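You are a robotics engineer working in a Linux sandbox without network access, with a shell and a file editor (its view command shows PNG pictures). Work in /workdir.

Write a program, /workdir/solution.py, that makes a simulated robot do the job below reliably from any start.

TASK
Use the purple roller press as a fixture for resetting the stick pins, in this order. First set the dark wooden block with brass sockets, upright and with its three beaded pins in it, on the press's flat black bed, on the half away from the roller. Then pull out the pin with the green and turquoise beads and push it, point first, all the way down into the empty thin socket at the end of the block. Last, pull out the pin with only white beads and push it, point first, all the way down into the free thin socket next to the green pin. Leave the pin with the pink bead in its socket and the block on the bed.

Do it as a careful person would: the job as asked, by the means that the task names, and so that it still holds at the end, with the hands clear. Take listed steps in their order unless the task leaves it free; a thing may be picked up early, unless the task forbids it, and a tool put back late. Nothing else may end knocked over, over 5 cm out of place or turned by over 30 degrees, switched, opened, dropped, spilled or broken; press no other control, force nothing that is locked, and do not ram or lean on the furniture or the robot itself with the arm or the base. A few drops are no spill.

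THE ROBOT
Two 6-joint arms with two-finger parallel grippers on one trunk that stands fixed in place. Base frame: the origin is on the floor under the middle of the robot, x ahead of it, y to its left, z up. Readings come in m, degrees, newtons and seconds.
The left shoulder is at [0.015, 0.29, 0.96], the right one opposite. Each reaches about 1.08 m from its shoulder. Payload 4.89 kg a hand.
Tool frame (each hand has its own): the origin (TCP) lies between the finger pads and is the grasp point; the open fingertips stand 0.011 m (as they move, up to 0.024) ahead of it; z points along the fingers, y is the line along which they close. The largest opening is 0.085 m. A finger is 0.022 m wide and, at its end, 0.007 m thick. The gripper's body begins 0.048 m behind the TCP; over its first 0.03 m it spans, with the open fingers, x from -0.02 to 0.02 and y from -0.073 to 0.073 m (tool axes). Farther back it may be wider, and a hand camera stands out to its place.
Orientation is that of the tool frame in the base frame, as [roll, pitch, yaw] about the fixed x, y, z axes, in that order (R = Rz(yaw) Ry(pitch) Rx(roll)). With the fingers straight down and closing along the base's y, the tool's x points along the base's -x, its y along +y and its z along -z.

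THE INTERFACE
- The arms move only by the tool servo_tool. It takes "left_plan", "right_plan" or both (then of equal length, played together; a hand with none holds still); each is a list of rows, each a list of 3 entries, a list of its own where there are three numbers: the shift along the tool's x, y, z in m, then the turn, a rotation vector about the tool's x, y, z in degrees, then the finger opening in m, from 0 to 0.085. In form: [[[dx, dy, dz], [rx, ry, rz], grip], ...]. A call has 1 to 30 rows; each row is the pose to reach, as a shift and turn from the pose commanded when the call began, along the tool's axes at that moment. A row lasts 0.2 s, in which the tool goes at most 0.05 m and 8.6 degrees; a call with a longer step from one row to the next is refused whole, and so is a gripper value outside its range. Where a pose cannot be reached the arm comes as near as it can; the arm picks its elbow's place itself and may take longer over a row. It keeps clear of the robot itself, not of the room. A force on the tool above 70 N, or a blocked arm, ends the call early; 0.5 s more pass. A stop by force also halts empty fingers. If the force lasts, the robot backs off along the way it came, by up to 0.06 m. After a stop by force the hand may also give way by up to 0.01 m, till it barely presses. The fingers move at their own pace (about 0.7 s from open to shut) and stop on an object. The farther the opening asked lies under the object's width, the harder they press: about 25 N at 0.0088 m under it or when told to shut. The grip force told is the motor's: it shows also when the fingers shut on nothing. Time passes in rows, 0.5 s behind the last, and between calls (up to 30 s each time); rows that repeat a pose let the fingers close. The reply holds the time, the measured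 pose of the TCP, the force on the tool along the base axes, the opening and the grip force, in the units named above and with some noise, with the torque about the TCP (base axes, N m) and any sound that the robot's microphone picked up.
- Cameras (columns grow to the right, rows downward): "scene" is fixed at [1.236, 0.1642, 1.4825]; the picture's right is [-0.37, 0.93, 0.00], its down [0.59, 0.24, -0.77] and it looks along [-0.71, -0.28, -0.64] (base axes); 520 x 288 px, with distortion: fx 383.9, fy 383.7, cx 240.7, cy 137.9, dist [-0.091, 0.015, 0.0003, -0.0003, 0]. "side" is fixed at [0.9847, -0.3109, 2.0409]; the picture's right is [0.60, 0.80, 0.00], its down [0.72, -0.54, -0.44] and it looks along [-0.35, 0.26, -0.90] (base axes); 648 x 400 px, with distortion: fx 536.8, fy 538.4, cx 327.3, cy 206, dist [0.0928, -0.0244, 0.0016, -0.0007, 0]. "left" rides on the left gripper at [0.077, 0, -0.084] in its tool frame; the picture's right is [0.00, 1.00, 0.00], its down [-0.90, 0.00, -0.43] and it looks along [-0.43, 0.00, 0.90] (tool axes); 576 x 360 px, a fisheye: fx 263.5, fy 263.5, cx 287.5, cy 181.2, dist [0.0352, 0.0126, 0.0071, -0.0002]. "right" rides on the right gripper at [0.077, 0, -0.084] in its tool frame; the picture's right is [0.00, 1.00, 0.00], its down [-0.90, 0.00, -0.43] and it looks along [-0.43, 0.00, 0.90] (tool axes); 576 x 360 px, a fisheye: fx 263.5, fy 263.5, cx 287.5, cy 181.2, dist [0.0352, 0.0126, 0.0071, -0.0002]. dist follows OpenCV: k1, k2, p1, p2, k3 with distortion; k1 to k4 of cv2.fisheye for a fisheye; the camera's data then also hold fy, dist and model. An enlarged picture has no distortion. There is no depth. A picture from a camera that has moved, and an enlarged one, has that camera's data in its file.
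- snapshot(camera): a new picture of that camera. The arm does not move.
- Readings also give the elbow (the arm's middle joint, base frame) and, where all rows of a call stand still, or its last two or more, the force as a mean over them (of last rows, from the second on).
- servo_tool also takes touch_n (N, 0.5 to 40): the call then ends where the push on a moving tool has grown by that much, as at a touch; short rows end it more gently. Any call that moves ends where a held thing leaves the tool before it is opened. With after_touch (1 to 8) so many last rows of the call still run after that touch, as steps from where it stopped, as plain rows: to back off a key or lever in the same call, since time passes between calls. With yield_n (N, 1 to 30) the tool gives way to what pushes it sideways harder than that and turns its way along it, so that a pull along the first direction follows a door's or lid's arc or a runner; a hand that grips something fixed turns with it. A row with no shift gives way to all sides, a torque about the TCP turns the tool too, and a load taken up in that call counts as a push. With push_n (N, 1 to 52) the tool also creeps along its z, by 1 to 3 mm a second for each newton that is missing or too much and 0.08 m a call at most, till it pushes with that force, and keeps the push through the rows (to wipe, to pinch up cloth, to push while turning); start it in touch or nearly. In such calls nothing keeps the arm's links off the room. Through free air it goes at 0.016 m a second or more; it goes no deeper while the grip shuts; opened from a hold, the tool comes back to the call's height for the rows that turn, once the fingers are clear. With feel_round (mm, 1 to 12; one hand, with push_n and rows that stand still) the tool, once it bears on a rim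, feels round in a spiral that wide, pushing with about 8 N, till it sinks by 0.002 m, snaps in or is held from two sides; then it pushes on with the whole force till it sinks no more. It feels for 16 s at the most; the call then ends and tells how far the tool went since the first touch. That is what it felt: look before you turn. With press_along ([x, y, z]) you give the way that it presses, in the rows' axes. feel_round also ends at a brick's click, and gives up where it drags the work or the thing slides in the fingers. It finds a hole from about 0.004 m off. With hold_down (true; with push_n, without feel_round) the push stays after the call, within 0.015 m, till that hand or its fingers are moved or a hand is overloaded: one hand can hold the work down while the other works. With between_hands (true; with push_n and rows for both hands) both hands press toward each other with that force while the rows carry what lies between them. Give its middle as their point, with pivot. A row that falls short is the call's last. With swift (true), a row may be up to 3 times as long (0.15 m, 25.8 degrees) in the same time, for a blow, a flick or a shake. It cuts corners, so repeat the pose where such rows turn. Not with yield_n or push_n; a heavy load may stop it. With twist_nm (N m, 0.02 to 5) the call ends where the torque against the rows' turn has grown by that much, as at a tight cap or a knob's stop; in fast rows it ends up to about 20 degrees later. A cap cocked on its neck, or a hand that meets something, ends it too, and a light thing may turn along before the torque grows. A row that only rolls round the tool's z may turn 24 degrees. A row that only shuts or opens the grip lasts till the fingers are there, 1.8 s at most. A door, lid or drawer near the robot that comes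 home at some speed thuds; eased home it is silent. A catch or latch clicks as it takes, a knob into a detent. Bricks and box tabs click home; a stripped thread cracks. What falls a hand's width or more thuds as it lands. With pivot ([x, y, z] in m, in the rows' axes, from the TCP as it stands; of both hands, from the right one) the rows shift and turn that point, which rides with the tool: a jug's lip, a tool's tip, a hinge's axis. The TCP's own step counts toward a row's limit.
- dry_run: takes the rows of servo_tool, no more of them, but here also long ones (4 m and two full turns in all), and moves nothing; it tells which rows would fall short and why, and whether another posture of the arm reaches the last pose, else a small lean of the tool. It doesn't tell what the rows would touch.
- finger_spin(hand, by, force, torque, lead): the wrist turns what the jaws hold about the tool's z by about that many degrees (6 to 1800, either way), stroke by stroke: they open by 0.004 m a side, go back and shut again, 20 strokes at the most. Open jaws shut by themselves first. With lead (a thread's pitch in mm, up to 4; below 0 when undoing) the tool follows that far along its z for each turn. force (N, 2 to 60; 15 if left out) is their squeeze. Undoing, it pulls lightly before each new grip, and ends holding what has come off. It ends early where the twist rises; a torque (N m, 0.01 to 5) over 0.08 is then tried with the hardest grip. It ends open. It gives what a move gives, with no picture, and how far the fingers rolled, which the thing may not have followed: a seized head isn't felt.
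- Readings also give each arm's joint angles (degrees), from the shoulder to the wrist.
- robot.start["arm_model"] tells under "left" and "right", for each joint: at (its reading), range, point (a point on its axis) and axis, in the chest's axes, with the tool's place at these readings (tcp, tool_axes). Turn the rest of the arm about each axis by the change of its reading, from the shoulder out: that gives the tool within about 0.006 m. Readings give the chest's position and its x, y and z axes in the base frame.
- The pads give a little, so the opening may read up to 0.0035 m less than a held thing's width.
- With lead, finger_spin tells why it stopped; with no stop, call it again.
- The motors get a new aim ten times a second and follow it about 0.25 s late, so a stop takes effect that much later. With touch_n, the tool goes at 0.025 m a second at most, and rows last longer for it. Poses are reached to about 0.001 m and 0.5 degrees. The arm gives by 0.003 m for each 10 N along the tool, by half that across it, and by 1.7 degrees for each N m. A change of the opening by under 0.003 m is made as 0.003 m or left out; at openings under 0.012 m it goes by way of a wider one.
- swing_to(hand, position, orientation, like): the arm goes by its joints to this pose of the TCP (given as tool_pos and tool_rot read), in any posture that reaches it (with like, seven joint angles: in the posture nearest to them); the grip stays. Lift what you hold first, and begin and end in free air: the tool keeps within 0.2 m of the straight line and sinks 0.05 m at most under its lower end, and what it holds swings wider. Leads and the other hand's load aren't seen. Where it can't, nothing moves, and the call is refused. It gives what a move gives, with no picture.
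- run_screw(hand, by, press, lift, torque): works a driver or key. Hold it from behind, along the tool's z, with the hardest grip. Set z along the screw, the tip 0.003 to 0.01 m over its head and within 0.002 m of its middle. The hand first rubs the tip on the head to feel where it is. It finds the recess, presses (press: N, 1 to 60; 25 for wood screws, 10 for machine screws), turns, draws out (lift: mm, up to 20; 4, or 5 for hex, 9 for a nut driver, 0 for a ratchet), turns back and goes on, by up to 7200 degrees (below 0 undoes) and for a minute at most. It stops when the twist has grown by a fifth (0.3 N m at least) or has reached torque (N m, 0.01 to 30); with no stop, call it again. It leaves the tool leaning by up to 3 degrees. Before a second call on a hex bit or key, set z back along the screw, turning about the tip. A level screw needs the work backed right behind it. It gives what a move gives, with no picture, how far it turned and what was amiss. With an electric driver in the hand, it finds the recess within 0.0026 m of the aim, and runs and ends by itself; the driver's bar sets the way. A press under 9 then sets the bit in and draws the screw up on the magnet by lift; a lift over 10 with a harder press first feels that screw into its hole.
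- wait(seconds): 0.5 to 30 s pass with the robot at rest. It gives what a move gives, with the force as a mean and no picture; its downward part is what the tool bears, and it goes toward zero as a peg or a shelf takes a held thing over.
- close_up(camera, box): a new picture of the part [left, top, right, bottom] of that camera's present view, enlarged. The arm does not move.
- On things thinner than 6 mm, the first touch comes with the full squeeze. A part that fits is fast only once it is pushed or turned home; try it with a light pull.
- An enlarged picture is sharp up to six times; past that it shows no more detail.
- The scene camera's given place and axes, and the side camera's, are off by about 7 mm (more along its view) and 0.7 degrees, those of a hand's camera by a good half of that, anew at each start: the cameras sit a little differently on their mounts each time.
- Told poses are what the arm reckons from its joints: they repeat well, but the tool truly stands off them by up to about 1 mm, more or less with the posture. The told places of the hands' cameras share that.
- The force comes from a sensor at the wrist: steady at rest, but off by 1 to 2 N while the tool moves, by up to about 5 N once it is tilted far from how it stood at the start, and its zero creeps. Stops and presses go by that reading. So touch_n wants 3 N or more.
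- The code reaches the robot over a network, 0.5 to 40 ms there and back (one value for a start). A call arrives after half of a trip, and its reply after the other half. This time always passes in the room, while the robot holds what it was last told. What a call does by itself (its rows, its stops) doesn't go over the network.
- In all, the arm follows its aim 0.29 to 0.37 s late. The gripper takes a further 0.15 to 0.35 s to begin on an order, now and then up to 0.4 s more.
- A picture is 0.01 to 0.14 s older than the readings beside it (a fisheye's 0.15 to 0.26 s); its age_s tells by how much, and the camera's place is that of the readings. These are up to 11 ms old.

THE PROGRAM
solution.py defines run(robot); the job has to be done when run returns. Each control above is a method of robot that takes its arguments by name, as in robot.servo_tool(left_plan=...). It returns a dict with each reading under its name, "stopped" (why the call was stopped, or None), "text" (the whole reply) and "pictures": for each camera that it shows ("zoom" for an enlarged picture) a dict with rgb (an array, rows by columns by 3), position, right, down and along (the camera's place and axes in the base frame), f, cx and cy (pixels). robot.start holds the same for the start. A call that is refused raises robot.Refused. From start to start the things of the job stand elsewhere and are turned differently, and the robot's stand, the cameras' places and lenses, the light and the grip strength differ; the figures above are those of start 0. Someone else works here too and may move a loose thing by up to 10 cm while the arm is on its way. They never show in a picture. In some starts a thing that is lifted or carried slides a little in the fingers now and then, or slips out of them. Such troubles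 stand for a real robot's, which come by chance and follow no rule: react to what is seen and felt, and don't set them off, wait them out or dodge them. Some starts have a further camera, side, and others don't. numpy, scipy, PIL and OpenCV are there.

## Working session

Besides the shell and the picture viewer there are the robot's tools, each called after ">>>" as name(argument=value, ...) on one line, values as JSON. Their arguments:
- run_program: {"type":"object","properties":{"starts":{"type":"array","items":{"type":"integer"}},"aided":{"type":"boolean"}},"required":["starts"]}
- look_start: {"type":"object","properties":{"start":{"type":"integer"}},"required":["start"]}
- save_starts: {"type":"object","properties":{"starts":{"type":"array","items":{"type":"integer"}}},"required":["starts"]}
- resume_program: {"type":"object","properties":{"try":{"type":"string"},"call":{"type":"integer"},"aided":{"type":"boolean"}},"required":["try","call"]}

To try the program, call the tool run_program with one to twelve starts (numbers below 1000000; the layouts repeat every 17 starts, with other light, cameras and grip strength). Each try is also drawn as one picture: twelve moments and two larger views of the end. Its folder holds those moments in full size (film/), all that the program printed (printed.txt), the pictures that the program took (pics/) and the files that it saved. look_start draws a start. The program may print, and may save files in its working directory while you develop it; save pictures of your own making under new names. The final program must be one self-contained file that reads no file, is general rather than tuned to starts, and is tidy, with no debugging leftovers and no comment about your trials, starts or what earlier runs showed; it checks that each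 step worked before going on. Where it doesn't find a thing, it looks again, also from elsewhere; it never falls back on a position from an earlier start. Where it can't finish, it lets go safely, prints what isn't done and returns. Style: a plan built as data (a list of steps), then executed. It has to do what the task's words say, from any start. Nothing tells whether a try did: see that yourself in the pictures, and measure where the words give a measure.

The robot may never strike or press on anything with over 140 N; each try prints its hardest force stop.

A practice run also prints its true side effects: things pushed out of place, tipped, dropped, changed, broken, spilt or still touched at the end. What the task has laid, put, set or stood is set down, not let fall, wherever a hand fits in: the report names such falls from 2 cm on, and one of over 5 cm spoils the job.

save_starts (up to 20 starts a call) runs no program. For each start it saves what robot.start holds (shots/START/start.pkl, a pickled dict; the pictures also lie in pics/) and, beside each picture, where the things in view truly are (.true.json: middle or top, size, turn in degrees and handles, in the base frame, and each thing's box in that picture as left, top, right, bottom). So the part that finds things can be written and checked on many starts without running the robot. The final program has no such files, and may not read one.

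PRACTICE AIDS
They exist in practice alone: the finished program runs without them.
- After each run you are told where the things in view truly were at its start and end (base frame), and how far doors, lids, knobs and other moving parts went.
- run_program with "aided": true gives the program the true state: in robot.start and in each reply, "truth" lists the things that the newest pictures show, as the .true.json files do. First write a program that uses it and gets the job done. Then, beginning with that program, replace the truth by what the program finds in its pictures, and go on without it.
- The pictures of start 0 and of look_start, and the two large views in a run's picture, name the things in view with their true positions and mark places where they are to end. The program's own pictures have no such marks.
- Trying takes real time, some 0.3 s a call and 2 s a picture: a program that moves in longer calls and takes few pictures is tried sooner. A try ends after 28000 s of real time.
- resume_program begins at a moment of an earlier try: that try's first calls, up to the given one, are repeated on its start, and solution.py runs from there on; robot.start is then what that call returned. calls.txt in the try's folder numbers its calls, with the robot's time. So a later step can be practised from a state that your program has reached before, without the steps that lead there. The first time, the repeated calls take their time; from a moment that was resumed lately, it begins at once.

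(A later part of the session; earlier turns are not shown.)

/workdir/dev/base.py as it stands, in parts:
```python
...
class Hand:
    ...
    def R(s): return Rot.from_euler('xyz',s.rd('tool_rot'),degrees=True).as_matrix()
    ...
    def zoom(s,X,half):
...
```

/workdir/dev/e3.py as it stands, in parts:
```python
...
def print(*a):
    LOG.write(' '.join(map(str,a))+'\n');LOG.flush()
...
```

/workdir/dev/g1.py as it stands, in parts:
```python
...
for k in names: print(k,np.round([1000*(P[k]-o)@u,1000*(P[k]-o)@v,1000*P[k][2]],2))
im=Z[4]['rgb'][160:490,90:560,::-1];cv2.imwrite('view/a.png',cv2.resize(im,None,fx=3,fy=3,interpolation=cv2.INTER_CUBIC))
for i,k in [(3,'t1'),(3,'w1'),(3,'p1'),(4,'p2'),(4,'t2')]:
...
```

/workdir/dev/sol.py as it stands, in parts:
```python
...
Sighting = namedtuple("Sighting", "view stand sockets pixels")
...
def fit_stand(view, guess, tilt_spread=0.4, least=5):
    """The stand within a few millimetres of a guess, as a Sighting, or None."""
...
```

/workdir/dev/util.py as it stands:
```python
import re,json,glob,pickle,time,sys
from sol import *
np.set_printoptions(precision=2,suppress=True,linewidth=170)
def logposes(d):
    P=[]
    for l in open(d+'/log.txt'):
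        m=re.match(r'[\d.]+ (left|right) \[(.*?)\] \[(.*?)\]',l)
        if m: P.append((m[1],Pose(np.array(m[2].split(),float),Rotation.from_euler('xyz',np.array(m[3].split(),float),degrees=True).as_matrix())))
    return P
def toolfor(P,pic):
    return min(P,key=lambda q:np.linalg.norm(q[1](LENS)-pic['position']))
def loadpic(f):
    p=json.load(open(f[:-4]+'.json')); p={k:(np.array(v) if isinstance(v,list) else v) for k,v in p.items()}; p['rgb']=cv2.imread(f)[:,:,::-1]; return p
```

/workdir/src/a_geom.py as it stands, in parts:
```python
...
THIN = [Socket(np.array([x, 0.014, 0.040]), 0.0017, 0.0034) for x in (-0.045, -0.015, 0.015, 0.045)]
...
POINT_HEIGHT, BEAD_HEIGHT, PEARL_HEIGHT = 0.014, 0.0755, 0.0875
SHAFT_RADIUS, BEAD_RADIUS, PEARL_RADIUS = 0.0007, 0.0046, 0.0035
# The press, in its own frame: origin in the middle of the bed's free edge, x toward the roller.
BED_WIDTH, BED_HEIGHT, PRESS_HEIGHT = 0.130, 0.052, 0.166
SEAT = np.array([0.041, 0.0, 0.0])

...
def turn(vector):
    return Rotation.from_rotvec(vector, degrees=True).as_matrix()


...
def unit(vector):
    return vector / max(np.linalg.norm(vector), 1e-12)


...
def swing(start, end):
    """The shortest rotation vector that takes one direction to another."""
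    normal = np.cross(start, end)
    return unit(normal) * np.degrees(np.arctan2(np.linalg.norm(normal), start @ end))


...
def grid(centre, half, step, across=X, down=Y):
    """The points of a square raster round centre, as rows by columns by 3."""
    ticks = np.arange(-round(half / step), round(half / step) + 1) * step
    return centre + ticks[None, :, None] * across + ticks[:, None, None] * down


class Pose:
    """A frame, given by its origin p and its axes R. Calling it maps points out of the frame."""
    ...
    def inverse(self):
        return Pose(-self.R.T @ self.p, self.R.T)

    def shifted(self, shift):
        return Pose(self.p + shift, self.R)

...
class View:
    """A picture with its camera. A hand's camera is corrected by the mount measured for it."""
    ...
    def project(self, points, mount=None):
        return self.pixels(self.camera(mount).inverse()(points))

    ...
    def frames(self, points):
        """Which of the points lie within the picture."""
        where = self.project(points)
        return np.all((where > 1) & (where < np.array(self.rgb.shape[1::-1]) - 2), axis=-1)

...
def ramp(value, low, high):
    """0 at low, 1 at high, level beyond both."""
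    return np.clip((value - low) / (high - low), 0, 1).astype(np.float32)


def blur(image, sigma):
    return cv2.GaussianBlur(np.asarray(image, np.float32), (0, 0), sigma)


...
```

View /workdir/view/a.jpg

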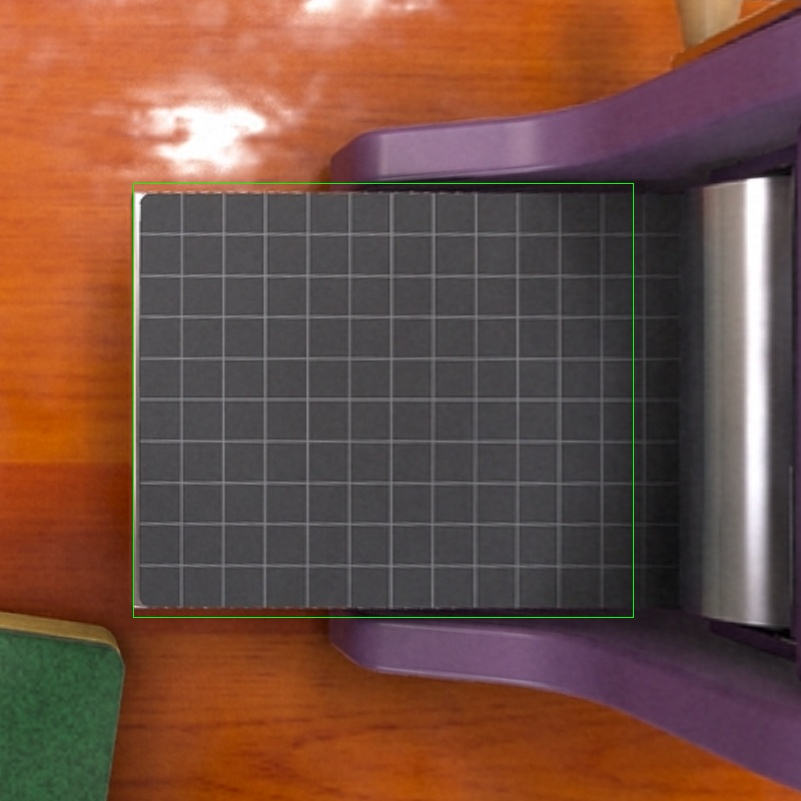

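```bash
cd /workdir; sed -i 's/BED_WIDTH, BED_HEIGHT, PRESS_HEIGHT = 0.130/BED_WIDTH, BED_HEIGHT, PRESS_HEIGHT = 0.125/; s/SEAT = np.array(\[0.041/SEAT = np.array([0.044/' src/a_geom.py
cat > src/c_pins.py <<'E'
# ---------------------------------------------------------------- the pins

COLOURS = ("green", "pink", "white")


def bead_colours(colours):
    """How well each colour fits the bead of each pin, in the order of COLOURS."""
    colours = colours + 8
    red, green, blue = np.moveaxis(colours, -1, 0)
    return np.stack([
        ramp(np.minimum(green, blue) / red, 1.15, 1.35),
        ramp(blue / green, 1.0, 1.1) * ramp(red / green, 1.25, 1.4) * ramp(red / blue, 1.0, 1.15),
        ramp(colours.min(-1) / colours.max(-1), 0.58, 0.7) * ramp(green, 100, 130)
        * ramp(green / red, 1.2, 1.1) * ramp(np.minimum(red, blue) / green, 1.15, 1.07)], -1)


def head_scores(sighting, socket):
    """For each way that a pin may lean in this socket and each colour, how well its beads are seen there."""
    view, stand = sighting.view, sighting.stand
    foot = socket.mouth * [1, 1, 0]
    middle = stand(foot + (BEAD_HEIGHT + PEARL_HEIGHT) / 2 * Z)
    camera = view.camera()
    points = grid(middle, 0.019, 0.0005, camera.R[:, 0], camera.R[:, 1])
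    fits = bead_colours(blur(view.colours(points), 0.7)).reshape(-1, 3) * view.frames(points).reshape(-1, 1)
    rays = (points - camera.p).reshape(-1, 3)
    rays /= np.linalg.norm(rays, axis=1, keepdims=True)
    leans = grid(0 * Z, 0.1, 0.0167).reshape(-1, 3)
    leans = leans[np.linalg.norm(leans, axis=1) < 0.105]

    def outside(height, radius):
        centres = stand(foot + height * Z + leans * (height - 0.026)) - camera.p
        return np.sqrt(np.maximum((centres ** 2).sum(1)[:, None] - (centres @ rays.T) ** 2, 0)) - radius

    def mean(mask):
        return mask @ fits / np.maximum(mask.sum(1, keepdims=True), 1)

    pearl, bead = outside(PEARL_HEIGHT, PEARL_RADIUS), outside(BEAD_HEIGHT, BEAD_RADIUS)
    halo = np.abs(np.minimum(pearl, bead) - 0.0012) < 0.0006
    return (np.minimum(mean(pearl < -0.0005)[:, 2:], mean((bead < -0.0003) & (pearl > 0.0002)))
            - 0.7 * mean(halo))


def tell_pins(sightings):
    """The colour of the pin that stands all the way down in each thin socket, or None."""
    pins = []
    for socket in THIN:
        scores = np.mean([head_scores(sighting, socket) for sighting in sightings], axis=0).max(0)
        pins.append(COLOURS[scores.argmax()] if scores.max() > 0.35 else None)
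    return pins


def shaft_plane(sighting, pin, length, play):
    """The plane through the camera and a held pin's shaft, as (point, normal, score) in the stand's frame.

    pin is the guess (origin at its point, z along it), length the stretch of the shaft to look at, and
    play how far the bead may lie beside the guess."""
    step = 0.0001
    eye = sighting.stand.inverse()(sighting.view.camera().p)
    along = pin.R[:, 2]
    aside = unit(np.cross(along, eye - pin.p))
    heights, offsets = np.arange(*length, 0.0004), np.arange(-300, 301) * step
    points = sighting.stand(pin.p + heights[:, None, None] * along + offsets[None, :, None] * aside)
    shade = np.log(blur(sighting.view.colours(points), 1.0) + 25)
    radius = round(SHAFT_RADIUS / step)
    left, right = (np.roll(blur(shade, 1.2), way * (radius + 5), 1) for way in (1, -1))
    stands_out = np.mean([np.minimum(*(np.linalg.norm(np.roll(shade, shift, 1) - side, axis=-1) for side in (left, right)))
                          for shift in range(-radius, radius + 1)], axis=0)
    stands_out = np.tanh(np.maximum(stands_out - 0.3 * np.linalg.norm(left - right, axis=-1), 0) / 0.25)
    stands_out = np.float32(stands_out * sighting.view.frames(points))

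    bead = BEAD_HEIGHT - POINT_HEIGHT
    at_bead, slopes = offsets[np.abs(offsets) <= play], np.arange(-0.33, 0.33, 0.002)
    rows = np.float32(np.arange(len(heights))[:, None] + 0 * at_bead)
    scores = np.array([
        cv2.remap(stands_out, np.float32((at_bead + slope * (heights[:, None] - bead) - offsets[0]) / step),
                  rows, cv2.INTER_LINEAR).mean(0) for slope in slopes])
    top = np.unravel_index(scores.argmax(), scores.shape)
    labels = cv2.connectedComponents(np.uint8(scores > 0.8 * scores[top]))[1]
    weight = (scores - 0.8 * scores[top] + 1e-9) * (labels == labels[top])
    slope, offset = np.average(slopes, weights=weight.sum(1)), np.average(at_bead, weights=weight.sum(0))
    normal = unit(np.cross(along + slope * aside, pin.p + bead * along + offset * aside - eye))
    return eye, normal, float(scores[top])


def cross_planes(planes, pin):
    """The pin on the line in which two planes meet, with its bead as near as may be to the guess's."""
    bead = BEAD_HEIGHT - POINT_HEIGHT
    normals = np.array([normal for _, normal, _ in planes])
    along = unit(np.cross(*normals))
    along *= np.sign(along @ pin.R[:, 2])
    shift = np.linalg.pinv(normals) @ [normal @ (eye - pin(bead * Z)) for eye, normal, _ in planes]
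    return Pose(pin(bead * Z) + shift - bead * along, turn(swing(pin.R[:, 2], along)) @ pin.R)


E
cat src/a_geom.py src/b_vision.py src/c_pins.py > dev/sol.py
cat > dev/t3.py <<'E'
import sys,ast; sys.path.insert(0,'dev')
from util import *
tiles=[]
for d in sorted(glob.glob('runs/00[45]_*')):
    PP=logposes(d); fs=sorted(glob.glob(d+'/pics/*zoom.png'))
    l=[l for l in open(d+'/log.txt') if l.startswith('## placed')][0]; t=ast.literal_eval(l[l.index('['):])[0]
    guess=Pose(np.array(t[1])-0.02*Z,turn(t[2]*Z))
    def S(i,least=3):
        pic=loadpic(fs[i]);h,tool=toolfor(PP,pic);v=View(pic,tool,np.zeros(6))
        c=[fit_stand(v,guess.shifted([a,b,0]),least=least) for a in(0,-.004,.004) for b in (0,-.004,.004)]
        c=[x for x in c if x]
        return max(c,key=lambda s:len(s.sockets)) if c else Sighting(v,guess,[],[])
    o=d[9:]+' '
    for i in (3,9,15):
        s=S(i,5); sc=np.array([head_scores(s,so).max(0) for so in THIN]); o+=f'{len(s.sockets)}:'+' '.join(f'{"gpw"[x.argmax()]}{x.max():.2f}' for x in sc)+' | '
    for i,j in ((6,7),(12,13)):
        a,b=S(i),S(j)
        pin=Pose(guess.inverse()(b.view.tool.p-0.074*Z))
        pl=[shaft_plane(a,pin,(0.004,0.04),0.008),shaft_plane(b,Pose(b.stand.inverse()(b.view.tool.p-0.074*Z)),(0.004,0.048),0.005)]
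        q=cross_planes(pl,pin); o+=f'{len(a.sockets)}{len(b.sockets)} {pl[0][2]:.2f} {pl[1][2]:.2f} {q.p*1000} {q.tilt:.1f} | '
        for s,p in zip((a,b),pl):
            im=s.view.rgb[:,:,::-1].astype(np.uint8).copy()
            for z in np.arange(0,0.05,0.004):
                for w in(-1,1): cv2.circle(im,tuple(np.int32(16*s.view.project(s.stand(q(z*Z)+w*0.0016*p[1])))),16,(0,255,0),-1,cv2.LINE_AA,4)
            c=np.int32(s.view.project(s.stand(q(0.02*Z)))); tiles.append(cv2.getRectSubPix(im,(100,330),(float(c[0]),float(c[1]))))
    print(o)
cv2.imwrite('view/a.png',np.vstack([np.hstack(tiles[0::2]),np.hstack(tiles[1::2])]))
E
python3 dev/t3.py
```

```text
start0 7:w0.95 p0.94 g0.97 g0.00 | 7:w0.95 p0.94 g0.00 g0.98 | 7:g0.00 p0.93 w0.98 g0.98 | 03 0.91 0.81 [47.79 18.97 47.93] 0.6 | 54 0.99 0.79 [15.22 14.01 48.3 ] 0.5 | 
start1 6:w0.95 p0.72 g0.92 g0.00 | 7:w0.94 p0.68 g0.00 g0.91 | 7:w0.00 p0.72 w0.97 g0.90 | 40 0.97 0.85 [48.41 12.58 47.8 ] 1.8 | 54 0.97 0.93 [13.66 12.68 48.54] 3.5 | 
start17 6:w0.93 p0.88 g0.92 g0.00 | 6:w0.93 p0.88 g0.00 g0.92 | 7:g0.00 p0.89 w0.96 g0.91 | 43 0.96 0.79 [44.95 12.81 47.73] 4.1 | 64 0.97 0.87 [14.7  13.16 48.14] 4.4 | 
start18 0:w0.93 p0.69 g0.70 g0.00 | 0:w0.93 p0.69 g0.00 g0.50 | 0:w0.00 p0.68 w0.30 g0.50 | 03 0.88 0.87 [45.5  12.69 47.97] 2.9 | 04 0.83 0.79 [14.9  12.76 47.87] 2.3 | 
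start19 6:w0.93 p0.92 g0.99 g0.00 | 6:w0.94 p0.93 g0.00 g0.97 | 7:g0.00 p0.93 w0.98 g0.99 | 43 0.96 0.79 [44.68 14.38 47.59] 1.1 | 64 0.94 0.76 [14.8  13.85 47.32] 5.0 | 
start2 6:w0.95 p0.94 g0.98 g0.00 | 6:w0.96 p0.91 g0.00 g0.97 | 7:g0.00 p0.94 w0.98 g0.97 | 00 0.97 0.91 [39.2   6.94 48.24] 4.3 | 54 0.96 0.82 [14.09 13.27 47.81] 4.9 | 
start3 7:w0.92 p0.72 g0.92 g0.00 | 7:w0.92 p0.72 g0.00 g0.90 | 7:g0.00 p0.75 w0.98 g0.90 | 53 0.97 0.91 [45.08 12.87 47.83] 3.7 | 54 0.98 0.89 [14.82 13.76 47.98] 2.0 | 
start4 7:w0.95 p0.96 g0.99 g0.00 | 6:w0.95 p0.95 g0.00 g0.97 | 7:g0.00 p0.96 w0.98 g0.97 | 33 0.96 0.77 [45.13 14.62 47.86] 1.8 | 50 0.96 0.76 [11.94 14.   48.03] 4.0 | 
start5 6:w0.93 p0.84 g0.95 g0.00 | 0:g0.00 w0.14 g0.00 w0.05 | 0:w0.01 w0.41 w0.05 g0.07 | 03 0.79 0.91 [44.24 12.98 48.54] 3.5 | 04 0.82 0.71 [13.97 13.72 48.14] 1.5 | 
```

View /workdir/view/a.png

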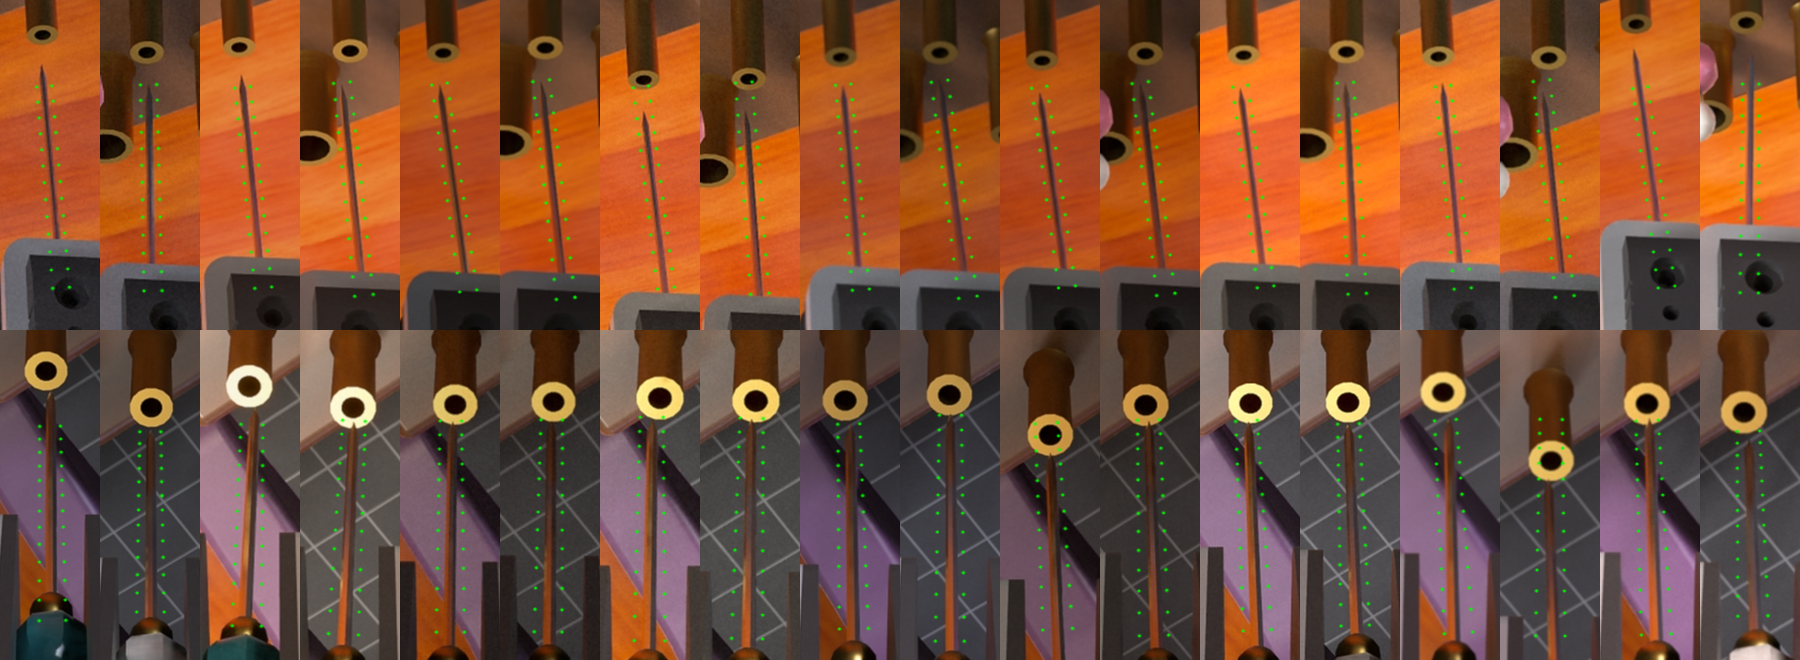

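```bash
cd /workdir && ls . src dev runs | head -100 && cat src/a_geom.py
```

```text
.:
dev
pics
runs
shots
solution.py
src
start0
view

dev:
base.py
e1.py
e2.py
e3.py
g1.py
mont.py
sol.py
t1.py
t2.py
t3.py
util.py

runs:
002_start0
003_start0
004_start0
005_start1
005_start17
005_start18
005_start19
005_start2
005_start3
005_start4
005_start5
006_start3

src:
a_geom.py
b_vision.py
c_pins.py
"""Sets the pin stand on the bed of the roller press, then moves two of its stick pins.

The right hand does the work. The left hand only holds its camera beside the press, so that
a pin in the fingers is seen from two sides. Lengths are in metres, angles in degrees.
"""
from collections import namedtuple
from itertools import combinations, permutations, product

import cv2
import numpy as np
from scipy.optimize import least_squares
from scipy.spatial.transform import Rotation

X, Y, Z = np.eye(3)

# The stand, in its own frame: origin in the middle of its underside, x along it, z up.
Socket = namedtuple("Socket", "mouth inner outer")
STAND_LENGTH, STAND_WIDTH, STAND_THICKNESS = 0.130, 0.052, 0.014
THIN = [Socket(np.array([x, 0.014, 0.040]), 0.0017, 0.0034) for x in (-0.045, -0.015, 0.015, 0.045)]
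WIDE = [Socket(np.array([x, -0.011, 0.036]), 0.0045, 0.0062) for x in (-0.042, 0.0, 0.042)]
SOCKETS = THIN + WIDE
MOUTHS = np.array([socket.mouth for socket in SOCKETS])

# A pin that is all the way down, above the stand's underside.
POINT_HEIGHT, BEAD_HEIGHT, PEARL_HEIGHT = 0.014, 0.0755, 0.0875
SHAFT_RADIUS, BEAD_RADIUS, PEARL_RADIUS = 0.0007, 0.0046, 0.0035

# The press, in its own frame: origin in the middle of the bed's free edge, x toward the roller.
BED_WIDTH, BED_HEIGHT, PRESS_HEIGHT = 0.125, 0.052, 0.166
SEAT = np.array([0.044, 0.0, 0.0])

# The hand camera in the tool frame.
LENS = np.array([0.077, 0.0, -0.084])


class Trouble(Exception):
    """A step did not work out."""


# ---------------------------------------------------------------- geometry

def turn(vector):
    return Rotation.from_rotvec(vector, degrees=True).as_matrix()


def turn_of(matrix):
    return Rotation.from_matrix(matrix).as_rotvec(degrees=True)


def unit(vector):
    return vector / max(np.linalg.norm(vector), 1e-12)


def wrap(angle):
    return (angle + 180) % 360 - 180


def bearing(vector):
    return np.degrees(np.arctan2(vector[1], vector[0]))


def swing(start, end):
    """The shortest rotation vector that takes one direction to another."""
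    normal = np.cross(start, end)
    return unit(normal) * np.degrees(np.arctan2(np.linalg.norm(normal), start @ end))


def fingers_down(yaw, lean=0.0):
    """Tool axes with the camera's side toward yaw and the fingertips leaning to that side."""
    return turn(yaw * Z) @ np.diag([1.0, -1.0, -1.0]) @ turn(lean * Y)


def yaw_and_lean(axes):
    """Splits tool axes into fingers_down(yaw) and a further rotation vector."""
    lean = swing(-Z, axes[:, 2])
    plumb = turn(-lean) @ axes
    return bearing(plumb[:, 0]), plumb.T @ lean


def grid(centre, half, step, across=X, down=Y):
    """The points of a square raster round centre, as rows by columns by 3."""
    ticks = np.arange(-round(half / step), round(half / step) + 1) * step
    return centre + ticks[None, :, None] * across + ticks[:, None, None] * down


class Pose:
    """A frame, given by its origin p and its axes R. Calling it maps points out of the frame."""

    def __init__(self, p, R=np.eye(3)):
        self.p, self.R = np.array(p, float), np.array(R, float)

    def __call__(self, points):
        return np.asarray(points) @ self.R.T + self.p

    def __matmul__(self, other):
        return Pose(self(other.p), self.R @ other.R)

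    def inverse(self):
        return Pose(-self.R.T @ self.p, self.R.T)

    def shifted(self, shift):
        return Pose(self.p + shift, self.R)

    def levelled(self):
        return Pose(self.p, turn(self.yaw * Z))

    def near(self, other, distance, angle):
        return (np.linalg.norm(self.p - other.p) < distance
                and np.linalg.norm(turn_of(self.R.T @ other.R)) < angle)

    @property
    def yaw(self):
        return bearing(self.R[:, 0])

    @property
    def tilt(self):
        return np.linalg.norm(swing(Z, self.R[:, 2]))


# ---------------------------------------------------------------- pictures

class View:
    """A picture with its camera. A hand's camera is corrected by the mount measured for it."""

    def __init__(self, picture, tool=None, mount=None, gap=0.0):
        self.picture, self.tool, self.mount, self.gap = picture, tool, mount, gap
        self.rgb = np.asarray(picture["rgb"], np.float32)
        self.told = Pose(picture["position"], np.column_stack([picture[k] for k in ("right", "down", "along")]))

    def camera(self, mount=None):
        if self.tool is None:
            return self.told
        mount = self.mount if mount is None else mount
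        return Pose(self.told.p + self.tool.R @ mount[:3], turn(self.tool.R @ mount[3:]) @ self.told.R)

    def pixels(self, rays):
        """Where directions in the camera's axes fall in the picture."""
        picture = self.picture
        x, y, z = np.moveaxis(rays, -1, 0)
        k = picture.get("dist")
        if picture.get("model") == "fisheye":
            radius = np.maximum(np.hypot(x, y), 1e-9)
            angle = np.arctan2(radius, z)
            scale = angle * np.polyval([*k[::-1], 1], angle ** 2) / radius
        else:
            scale = 1 / np.maximum(z, 1e-3)
            if k is not None:
                scale = scale * np.polyval([k[4], k[1], k[0], 1], np.minimum((x * x + y * y) * scale ** 2, 1.5))
        return np.stack([picture["cx"] + picture["f"] * x * scale,
                         picture["cy"] + picture.get("fy", picture["f"]) * y * scale], -1)

    def project(self, points, mount=None):
        return self.pixels(self.camera(mount).inverse()(points))

    def pixel_size(self, point):
        return np.linalg.norm(point - self.told.p) / self.picture["f"]

    def colours(self, points):
        """The colours seen at a raster of points."""
        where = self.project(points).astype(np.float32)
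        return cv2.remap(self.rgb, where, None, cv2.INTER_LINEAR, borderMode=cv2.BORDER_REPLICATE)

    def frames(self, points):
        """Which of the points lie within the picture."""
        where = self.project(points)
        return np.all((where > 1) & (where < np.array(self.rgb.shape[1::-1]) - 2), axis=-1)

    def shows(self, points):
        """Which of the points lie within the picture and clear of the camera's own gripper."""
        if self.tool is None:
            return self.frames(points)
        rays = (points - self.told.p) @ self.tool.R
        crossing = LENS + rays * (0.066 / np.maximum(-rays[..., :1], 1e-6))
        aside, ahead = np.abs(crossing[..., 1]), crossing[..., 2]
        between_fingers = (ahead > -0.035) & (aside < 0.4 * self.gap + 0.4 * np.minimum(ahead + 0.01, 0))
        behind_gripper = (ahead < 0.026) & (aside < self.gap / 2 + 0.025 - 0.5 * ahead) & ~between_fingers
        depth = (points - self.told.p) @ self.told.R[:, 2]
        return self.frames(points) & ~behind_gripper & (depth > 0.48 * np.linalg.norm(rays, axis=-1))


def ramp(value, low, high):
    """0 at low, 1 at high, level beyond both."""
    return np.clip((value - low) / (high - low), 0, 1).astype(np.float32)


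def blur(image, sigma):
    return cv2.GaussianBlur(np.asarray(image, np.float32), (0, 0), sigma)


def peaks(score, count, spacing):
    """The highest local maxima of a map, as (row, column)."""
    tops = np.argwhere(score >= cv2.dilate(score, np.ones((2 * spacing + 1,) * 2, np.uint8)))
    return [tuple(top) for top in tops[np.argsort(-score[tuple(tops.T)])[:count]]]
```

```bash
cd /workdir && cat src/b_vision.py
```

```text
# ---------------------------------------------------------------- the table and the press

WORKSPACE, WORKSPACE_HALF = np.array([0.72, 0.0, 0.0]), 0.62


def table_height(views):
    """The height of the plane on which the pictures agree best."""
    heights = np.arange(0.60, 0.95, 0.006)
    agreement = []
    for height in heights:
        points = grid(WORKSPACE + height * Z, 0.5, 0.005)
        layers = []
        for view in views:
            shade = np.log(view.colours(points)[..., 1] + 20)
            detail = blur(shade, 1) - blur(shade, 3)
            layers.append((detail / np.sqrt(blur(detail ** 2, 5) + 1e-4), view.shows(points)))
        products = np.concatenate([(a * b)[in_a & in_b] for (a, in_a), (b, in_b) in combinations(layers, 2)])
        agreement.append(products.sum() / (products.size + 2000))
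    return float(heights[np.argmax(agreement)])


def box_mean(layer, shown, step, box):
    """For each raster point, the mean of layer over the shown part of a box [x0, x1, y0, y1] beside it,
    and the share of the box that is shown."""
    x0, x1, y0, y1 = np.array(box) / step
    size = (2 * int((x1 - x0) / 2) + 1, 2 * int((y1 - y0) / 2) + 1)
    means = cv2.blur(np.dstack([layer * shown, shown]).astype(np.float32), size, borderType=cv2.BORDER_CONSTANT)
    means = cv2.warpAffine(means, np.array([[1, 0, -(x0 + x1) / 2], [0, 1, -(y0 + y1) / 2]]), layer.shape[::-1])
    return means[..., 0] / np.maximum(means[..., 1], 0.05), means[..., 1]


def match_press(view, centre, half, step, yaws):
    """The best place for a grey bed with free edges before a purple frame, as (score, pose)."""
    side, band = BED_WIDTH / 2, max(0.008, 3 * step)
    best = (0.0, None)
    for yaw in yaws:
        axes = turn(yaw * Z)
        points = grid(centre, half, step, axes[:, 0], axes[:, 1])
        colours, shown = view.colours(points) + 8, view.shows(points)
        red, green, blue = np.moveaxis(colours, -1, 0)
        grey = ramp(colours.min(-1) / colours.max(-1), 0.62, 0.76) * ramp(green, 215, 175)
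        purple = ramp(np.minimum(red, blue) / green, 1.1, 1.25)

        def mean(layer, *box):
            value, share = box_mean(layer, shown, step, box)
            return value * ramp(share, 0.2, 0.5)

        parts = [mean(grey, 0, 0.07, -side, side), ramp(mean(purple, 0.07, 0.23, -0.09, 0.09), 0.02, 0.12),
                 mean(grey, 0, band, -side, side) * mean(1 - grey, -band, 0, -side, side),
                 mean(grey, 0, 0.07, side - band, side) * mean(1 - grey, 0, 0.07, side, side + band),
                 mean(grey, 0, 0.07, -side, band - side) * mean(1 - grey, 0, 0.07, -side - band, -side)]
        score = np.nan_to_num(np.prod(parts, axis=0))
        top = np.unravel_index(score.argmax(), score.shape)
        if score[top] > best[0]:
            best = (float(score[top]), Pose(points[top], axes))
    return best


def spot_press(view, height):
    return match_press(view, WORKSPACE + (height + BED_HEIGHT) * Z, WORKSPACE_HALF, 0.005, range(0, 360, 8))


def fit_press(view, guess):
    """The press near a guess, or None."""
    press = guess
    for half, step, spread in ((0.33, 0.004, 36), (0.2, 0.002, 5), (0.18, 0.001, 1.5)):
        score, press = match_press(view, press.p, half, step, press.yaw + np.linspace(-spread, spread, 11))
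        if score < 0.1:
            return None
    return press


def spot_stands(view, height):
    """Oblongs of the stand's size that are darker and duller than all round them, as (score, middle)."""
    step, band = 0.004, 0.012
    end, side = STAND_LENGTH / 2, STAND_WIDTH / 2
    rim = [(-end, end, side + 0.006, side + 0.006 + band), (-end, end, -side - 0.006 - band, -side - 0.006),
           (end + 0.006, end + 0.006 + band, -side, side), (-end - 0.006 - band, -end - 0.006, -side, side)]
    thirds = [(x, x + 2 * end / 3, -side, side) for x in (-end, -end / 3, end / 3)]
    spots = []
    for yaw in range(0, 180, 12):
        axes = turn(yaw * Z)
        points = grid(WORKSPACE + (height + STAND_THICKNESS) * Z, WORKSPACE_HALF, step, axes[:, 0], axes[:, 1])
        colours, shown = view.colours(points), view.shows(points)
        vivid = np.log(colours.max(-1) - 0.5 * colours.min(-1) + 20)
        means, shares = zip(*[box_mean(vivid, shown, step, box) for box in rim + thirds])
        score = (np.min(means[:4], axis=0) - np.max(means[4:], axis=0)) * ramp(np.min(shares, axis=0), 0.3, 0.6)
        spots += [(float(score[top]), points[top]) for top in peaks(score, 3, 12) if score[top] > 0.05]
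    return spots


# ---------------------------------------------------------------- the stand

Sighting = namedtuple("Sighting", "view stand sockets pixels")


def ring_map(view, points, step, socket):
    """How much each raster point looks like the middle of this socket's brass rim (at best 1)."""
    sigma = max(step, 0.7 * view.pixel_size(points.mean((0, 1))))
    brass = np.sqrt(np.maximum(blur(view.colours(points) @ [-0.3, 1.0, -0.3], sigma / step), 0) + 4)
    slope = np.stack(np.gradient(brass)[::-1]) * sigma / step
    slope = slope / np.sqrt((slope ** 2).sum(0) + 0.15 ** 2) * view.frames(points)
    offsets = np.moveaxis(grid(0 * Z, socket.outer + 3 * sigma, step), -1, 0)[:2]
    radius = np.maximum(np.hypot(*offsets), 1e-9)
    inner, outer = (np.exp(-0.5 * ((radius - edge) / sigma) ** 2) for edge in (socket.inner, socket.outer))
    kernel = offsets / radius * (0.55 * inner / inner.sum() - 0.45 * outer / outer.sum())
    return sum(cv2.filter2D(np.float32(s), -1, np.float32(k), borderType=cv2.BORDER_CONSTANT)
               for s, k in zip(slope, kernel))


def match_sockets(view, guess, half):
    """Lays the pattern of sockets over the rims seen round a guess. Gives (score, stand) pairs, best first."""
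    step = 0.0003
    eye = guess.inverse()(view.camera().p)
    found = []
    for row in (THIN, WIDE):
        points = grid(row[0].mouth[2] * Z, half, step)
        score = ring_map(view, guess(points), step, row[0])
        tops = [top for top in peaks(score, 7, 10) if score[top] > 0.3]
        found.append((np.array([complex(*socket.mouth[:2]) for socket in row]),
                      np.array([complex(*(points[top] - eye)[:2]) for top in tops]),
                      np.array([score[top] for top in tops])))
    matches = []
    for model, seen, _ in found:
        for (a, b), (c, d) in product(combinations(model, 2), permutations(seen, 2)):
            factor = (d - c) / (b - a)
            scale, origin = abs(factor), c - factor * a
            if 0.8 < scale < 1.25:
                score = sum((w * np.exp(-abs((origin + factor * m[:, None] - s) / 0.003) ** 2)).max(1, initial=0).sum()
                            for m, s, w in found)
                rise = (eye[2] - MOUTHS[:, 2].mean()) * (1 - 1 / scale)
                place = [eye[0] + origin.real / scale, eye[1] + origin.imag / scale, rise]
                matches.append((score, guess @ Pose(place, turn(np.angle(factor, deg=True) * Z))))
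    return sorted(matches, key=lambda match: -match[0])


def measure_rims(view, stand, reach):
    """The sockets whose rims are seen within reach of where they should be, and their middles in the picture."""
    step = 0.00012
    sockets, pixels = [], []
    for index, socket in enumerate(SOCKETS):
        points = stand(grid(socket.mouth, socket.outer + reach + 0.0015, step))
        score = ring_map(view, points, step, socket)
        score *= np.linalg.norm(points - stand(socket.mouth), axis=-1) < reach
        if score.max() > 0.45:
            weight = np.maximum(score - 0.8 * score.max(), 0)
            sockets.append(index)
            pixels.append(view.project(np.tensordot(weight, points, 2) / weight.sum()))
    return sockets, np.array(pixels)


def misfit(sighting, stand, mount=None):
    """How far each seen rim lies from where the stand's pose puts it."""
    view = sighting.view
    return (view.project(stand(MOUTHS[sighting.sockets]), mount) - sighting.pixels) * view.pixel_size(stand.p)


def fit_stand(view, guess, tilt_spread=0.4, least=5):
    """The stand within a few millimetres of a guess, as a Sighting, or None."""
    def moved(change):
        return Pose(guess.p + change[:3] / 1000, turn(change[3:]) @ guess.R)

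    def errors(change):
        stand = moved(change)
        return np.r_[misfit(sighting, stand).ravel() / 0.0001, change / 10, swing(Z, stand.R[:, 2]) / tilt_spread]

    stand = guess
    for reach in (0.0035, 0.0015):
        sighting = Sighting(view, stand, *measure_rims(view, stand, reach))
        if len(sighting.sockets) < 3:
            return None
        stand = moved(least_squares(errors, np.zeros(6), loss="soft_l1", f_scale=2).x)
    good = np.linalg.norm(misfit(sighting, stand), axis=1) < 0.0005
    if good.sum() < least:
        return None
    return Sighting(view, stand, np.array(sighting.sockets)[good], sighting.pixels[good])


def search_stand(view, guess, half=0.11, tilt_spread=0.4, least=5):
    """The stand, turned any way, within half of a guess, as a Sighting, or None."""
    tried, sightings = [], []
    for score, stand in match_sockets(view, guess, half):
        if score < 1.3 or len(tried) == 3:
            break
        if not any(stand.near(other, 0.01, 10) for other in tried):
            tried.append(stand)
            sightings.append(fit_stand(view, stand, tilt_spread, least))
            if sightings[-1] and len(sightings[-1].sockets) > len(THIN):
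                break
    return max(filter(None, sightings), key=lambda sighting: len(sighting.sockets), default=None)


def fit_mount(groups):
    """How a hand's camera sits on its mount, from groups of sightings, each of the stand at one place.
    Gives the mount (shift and turn in the tool's axes) and the misfit that remains."""
    def misfits(values):
        mount = np.r_[values[:3] / 1000, values[3:6]]
        return np.concatenate([
            misfit(sighting, Pose(place[:3] / 1000, turn(place[3] * Z)), mount).ravel()
            for group, place in zip(groups, values[6:].reshape(-1, 4)) for sighting in group])

    def errors(values):
        return np.r_[misfits(values) / 0.0004, values[:3] / 4, values[3:6] / 0.4]

    start = np.concatenate([np.zeros(6)] + [np.r_[group[0].stand.p * 1000, group[0].stand.yaw] for group in groups])
    values = least_squares(errors, start).x
    return np.r_[values[:3] / 1000, values[3:6]], np.sqrt(np.mean(misfits(values) ** 2))
```

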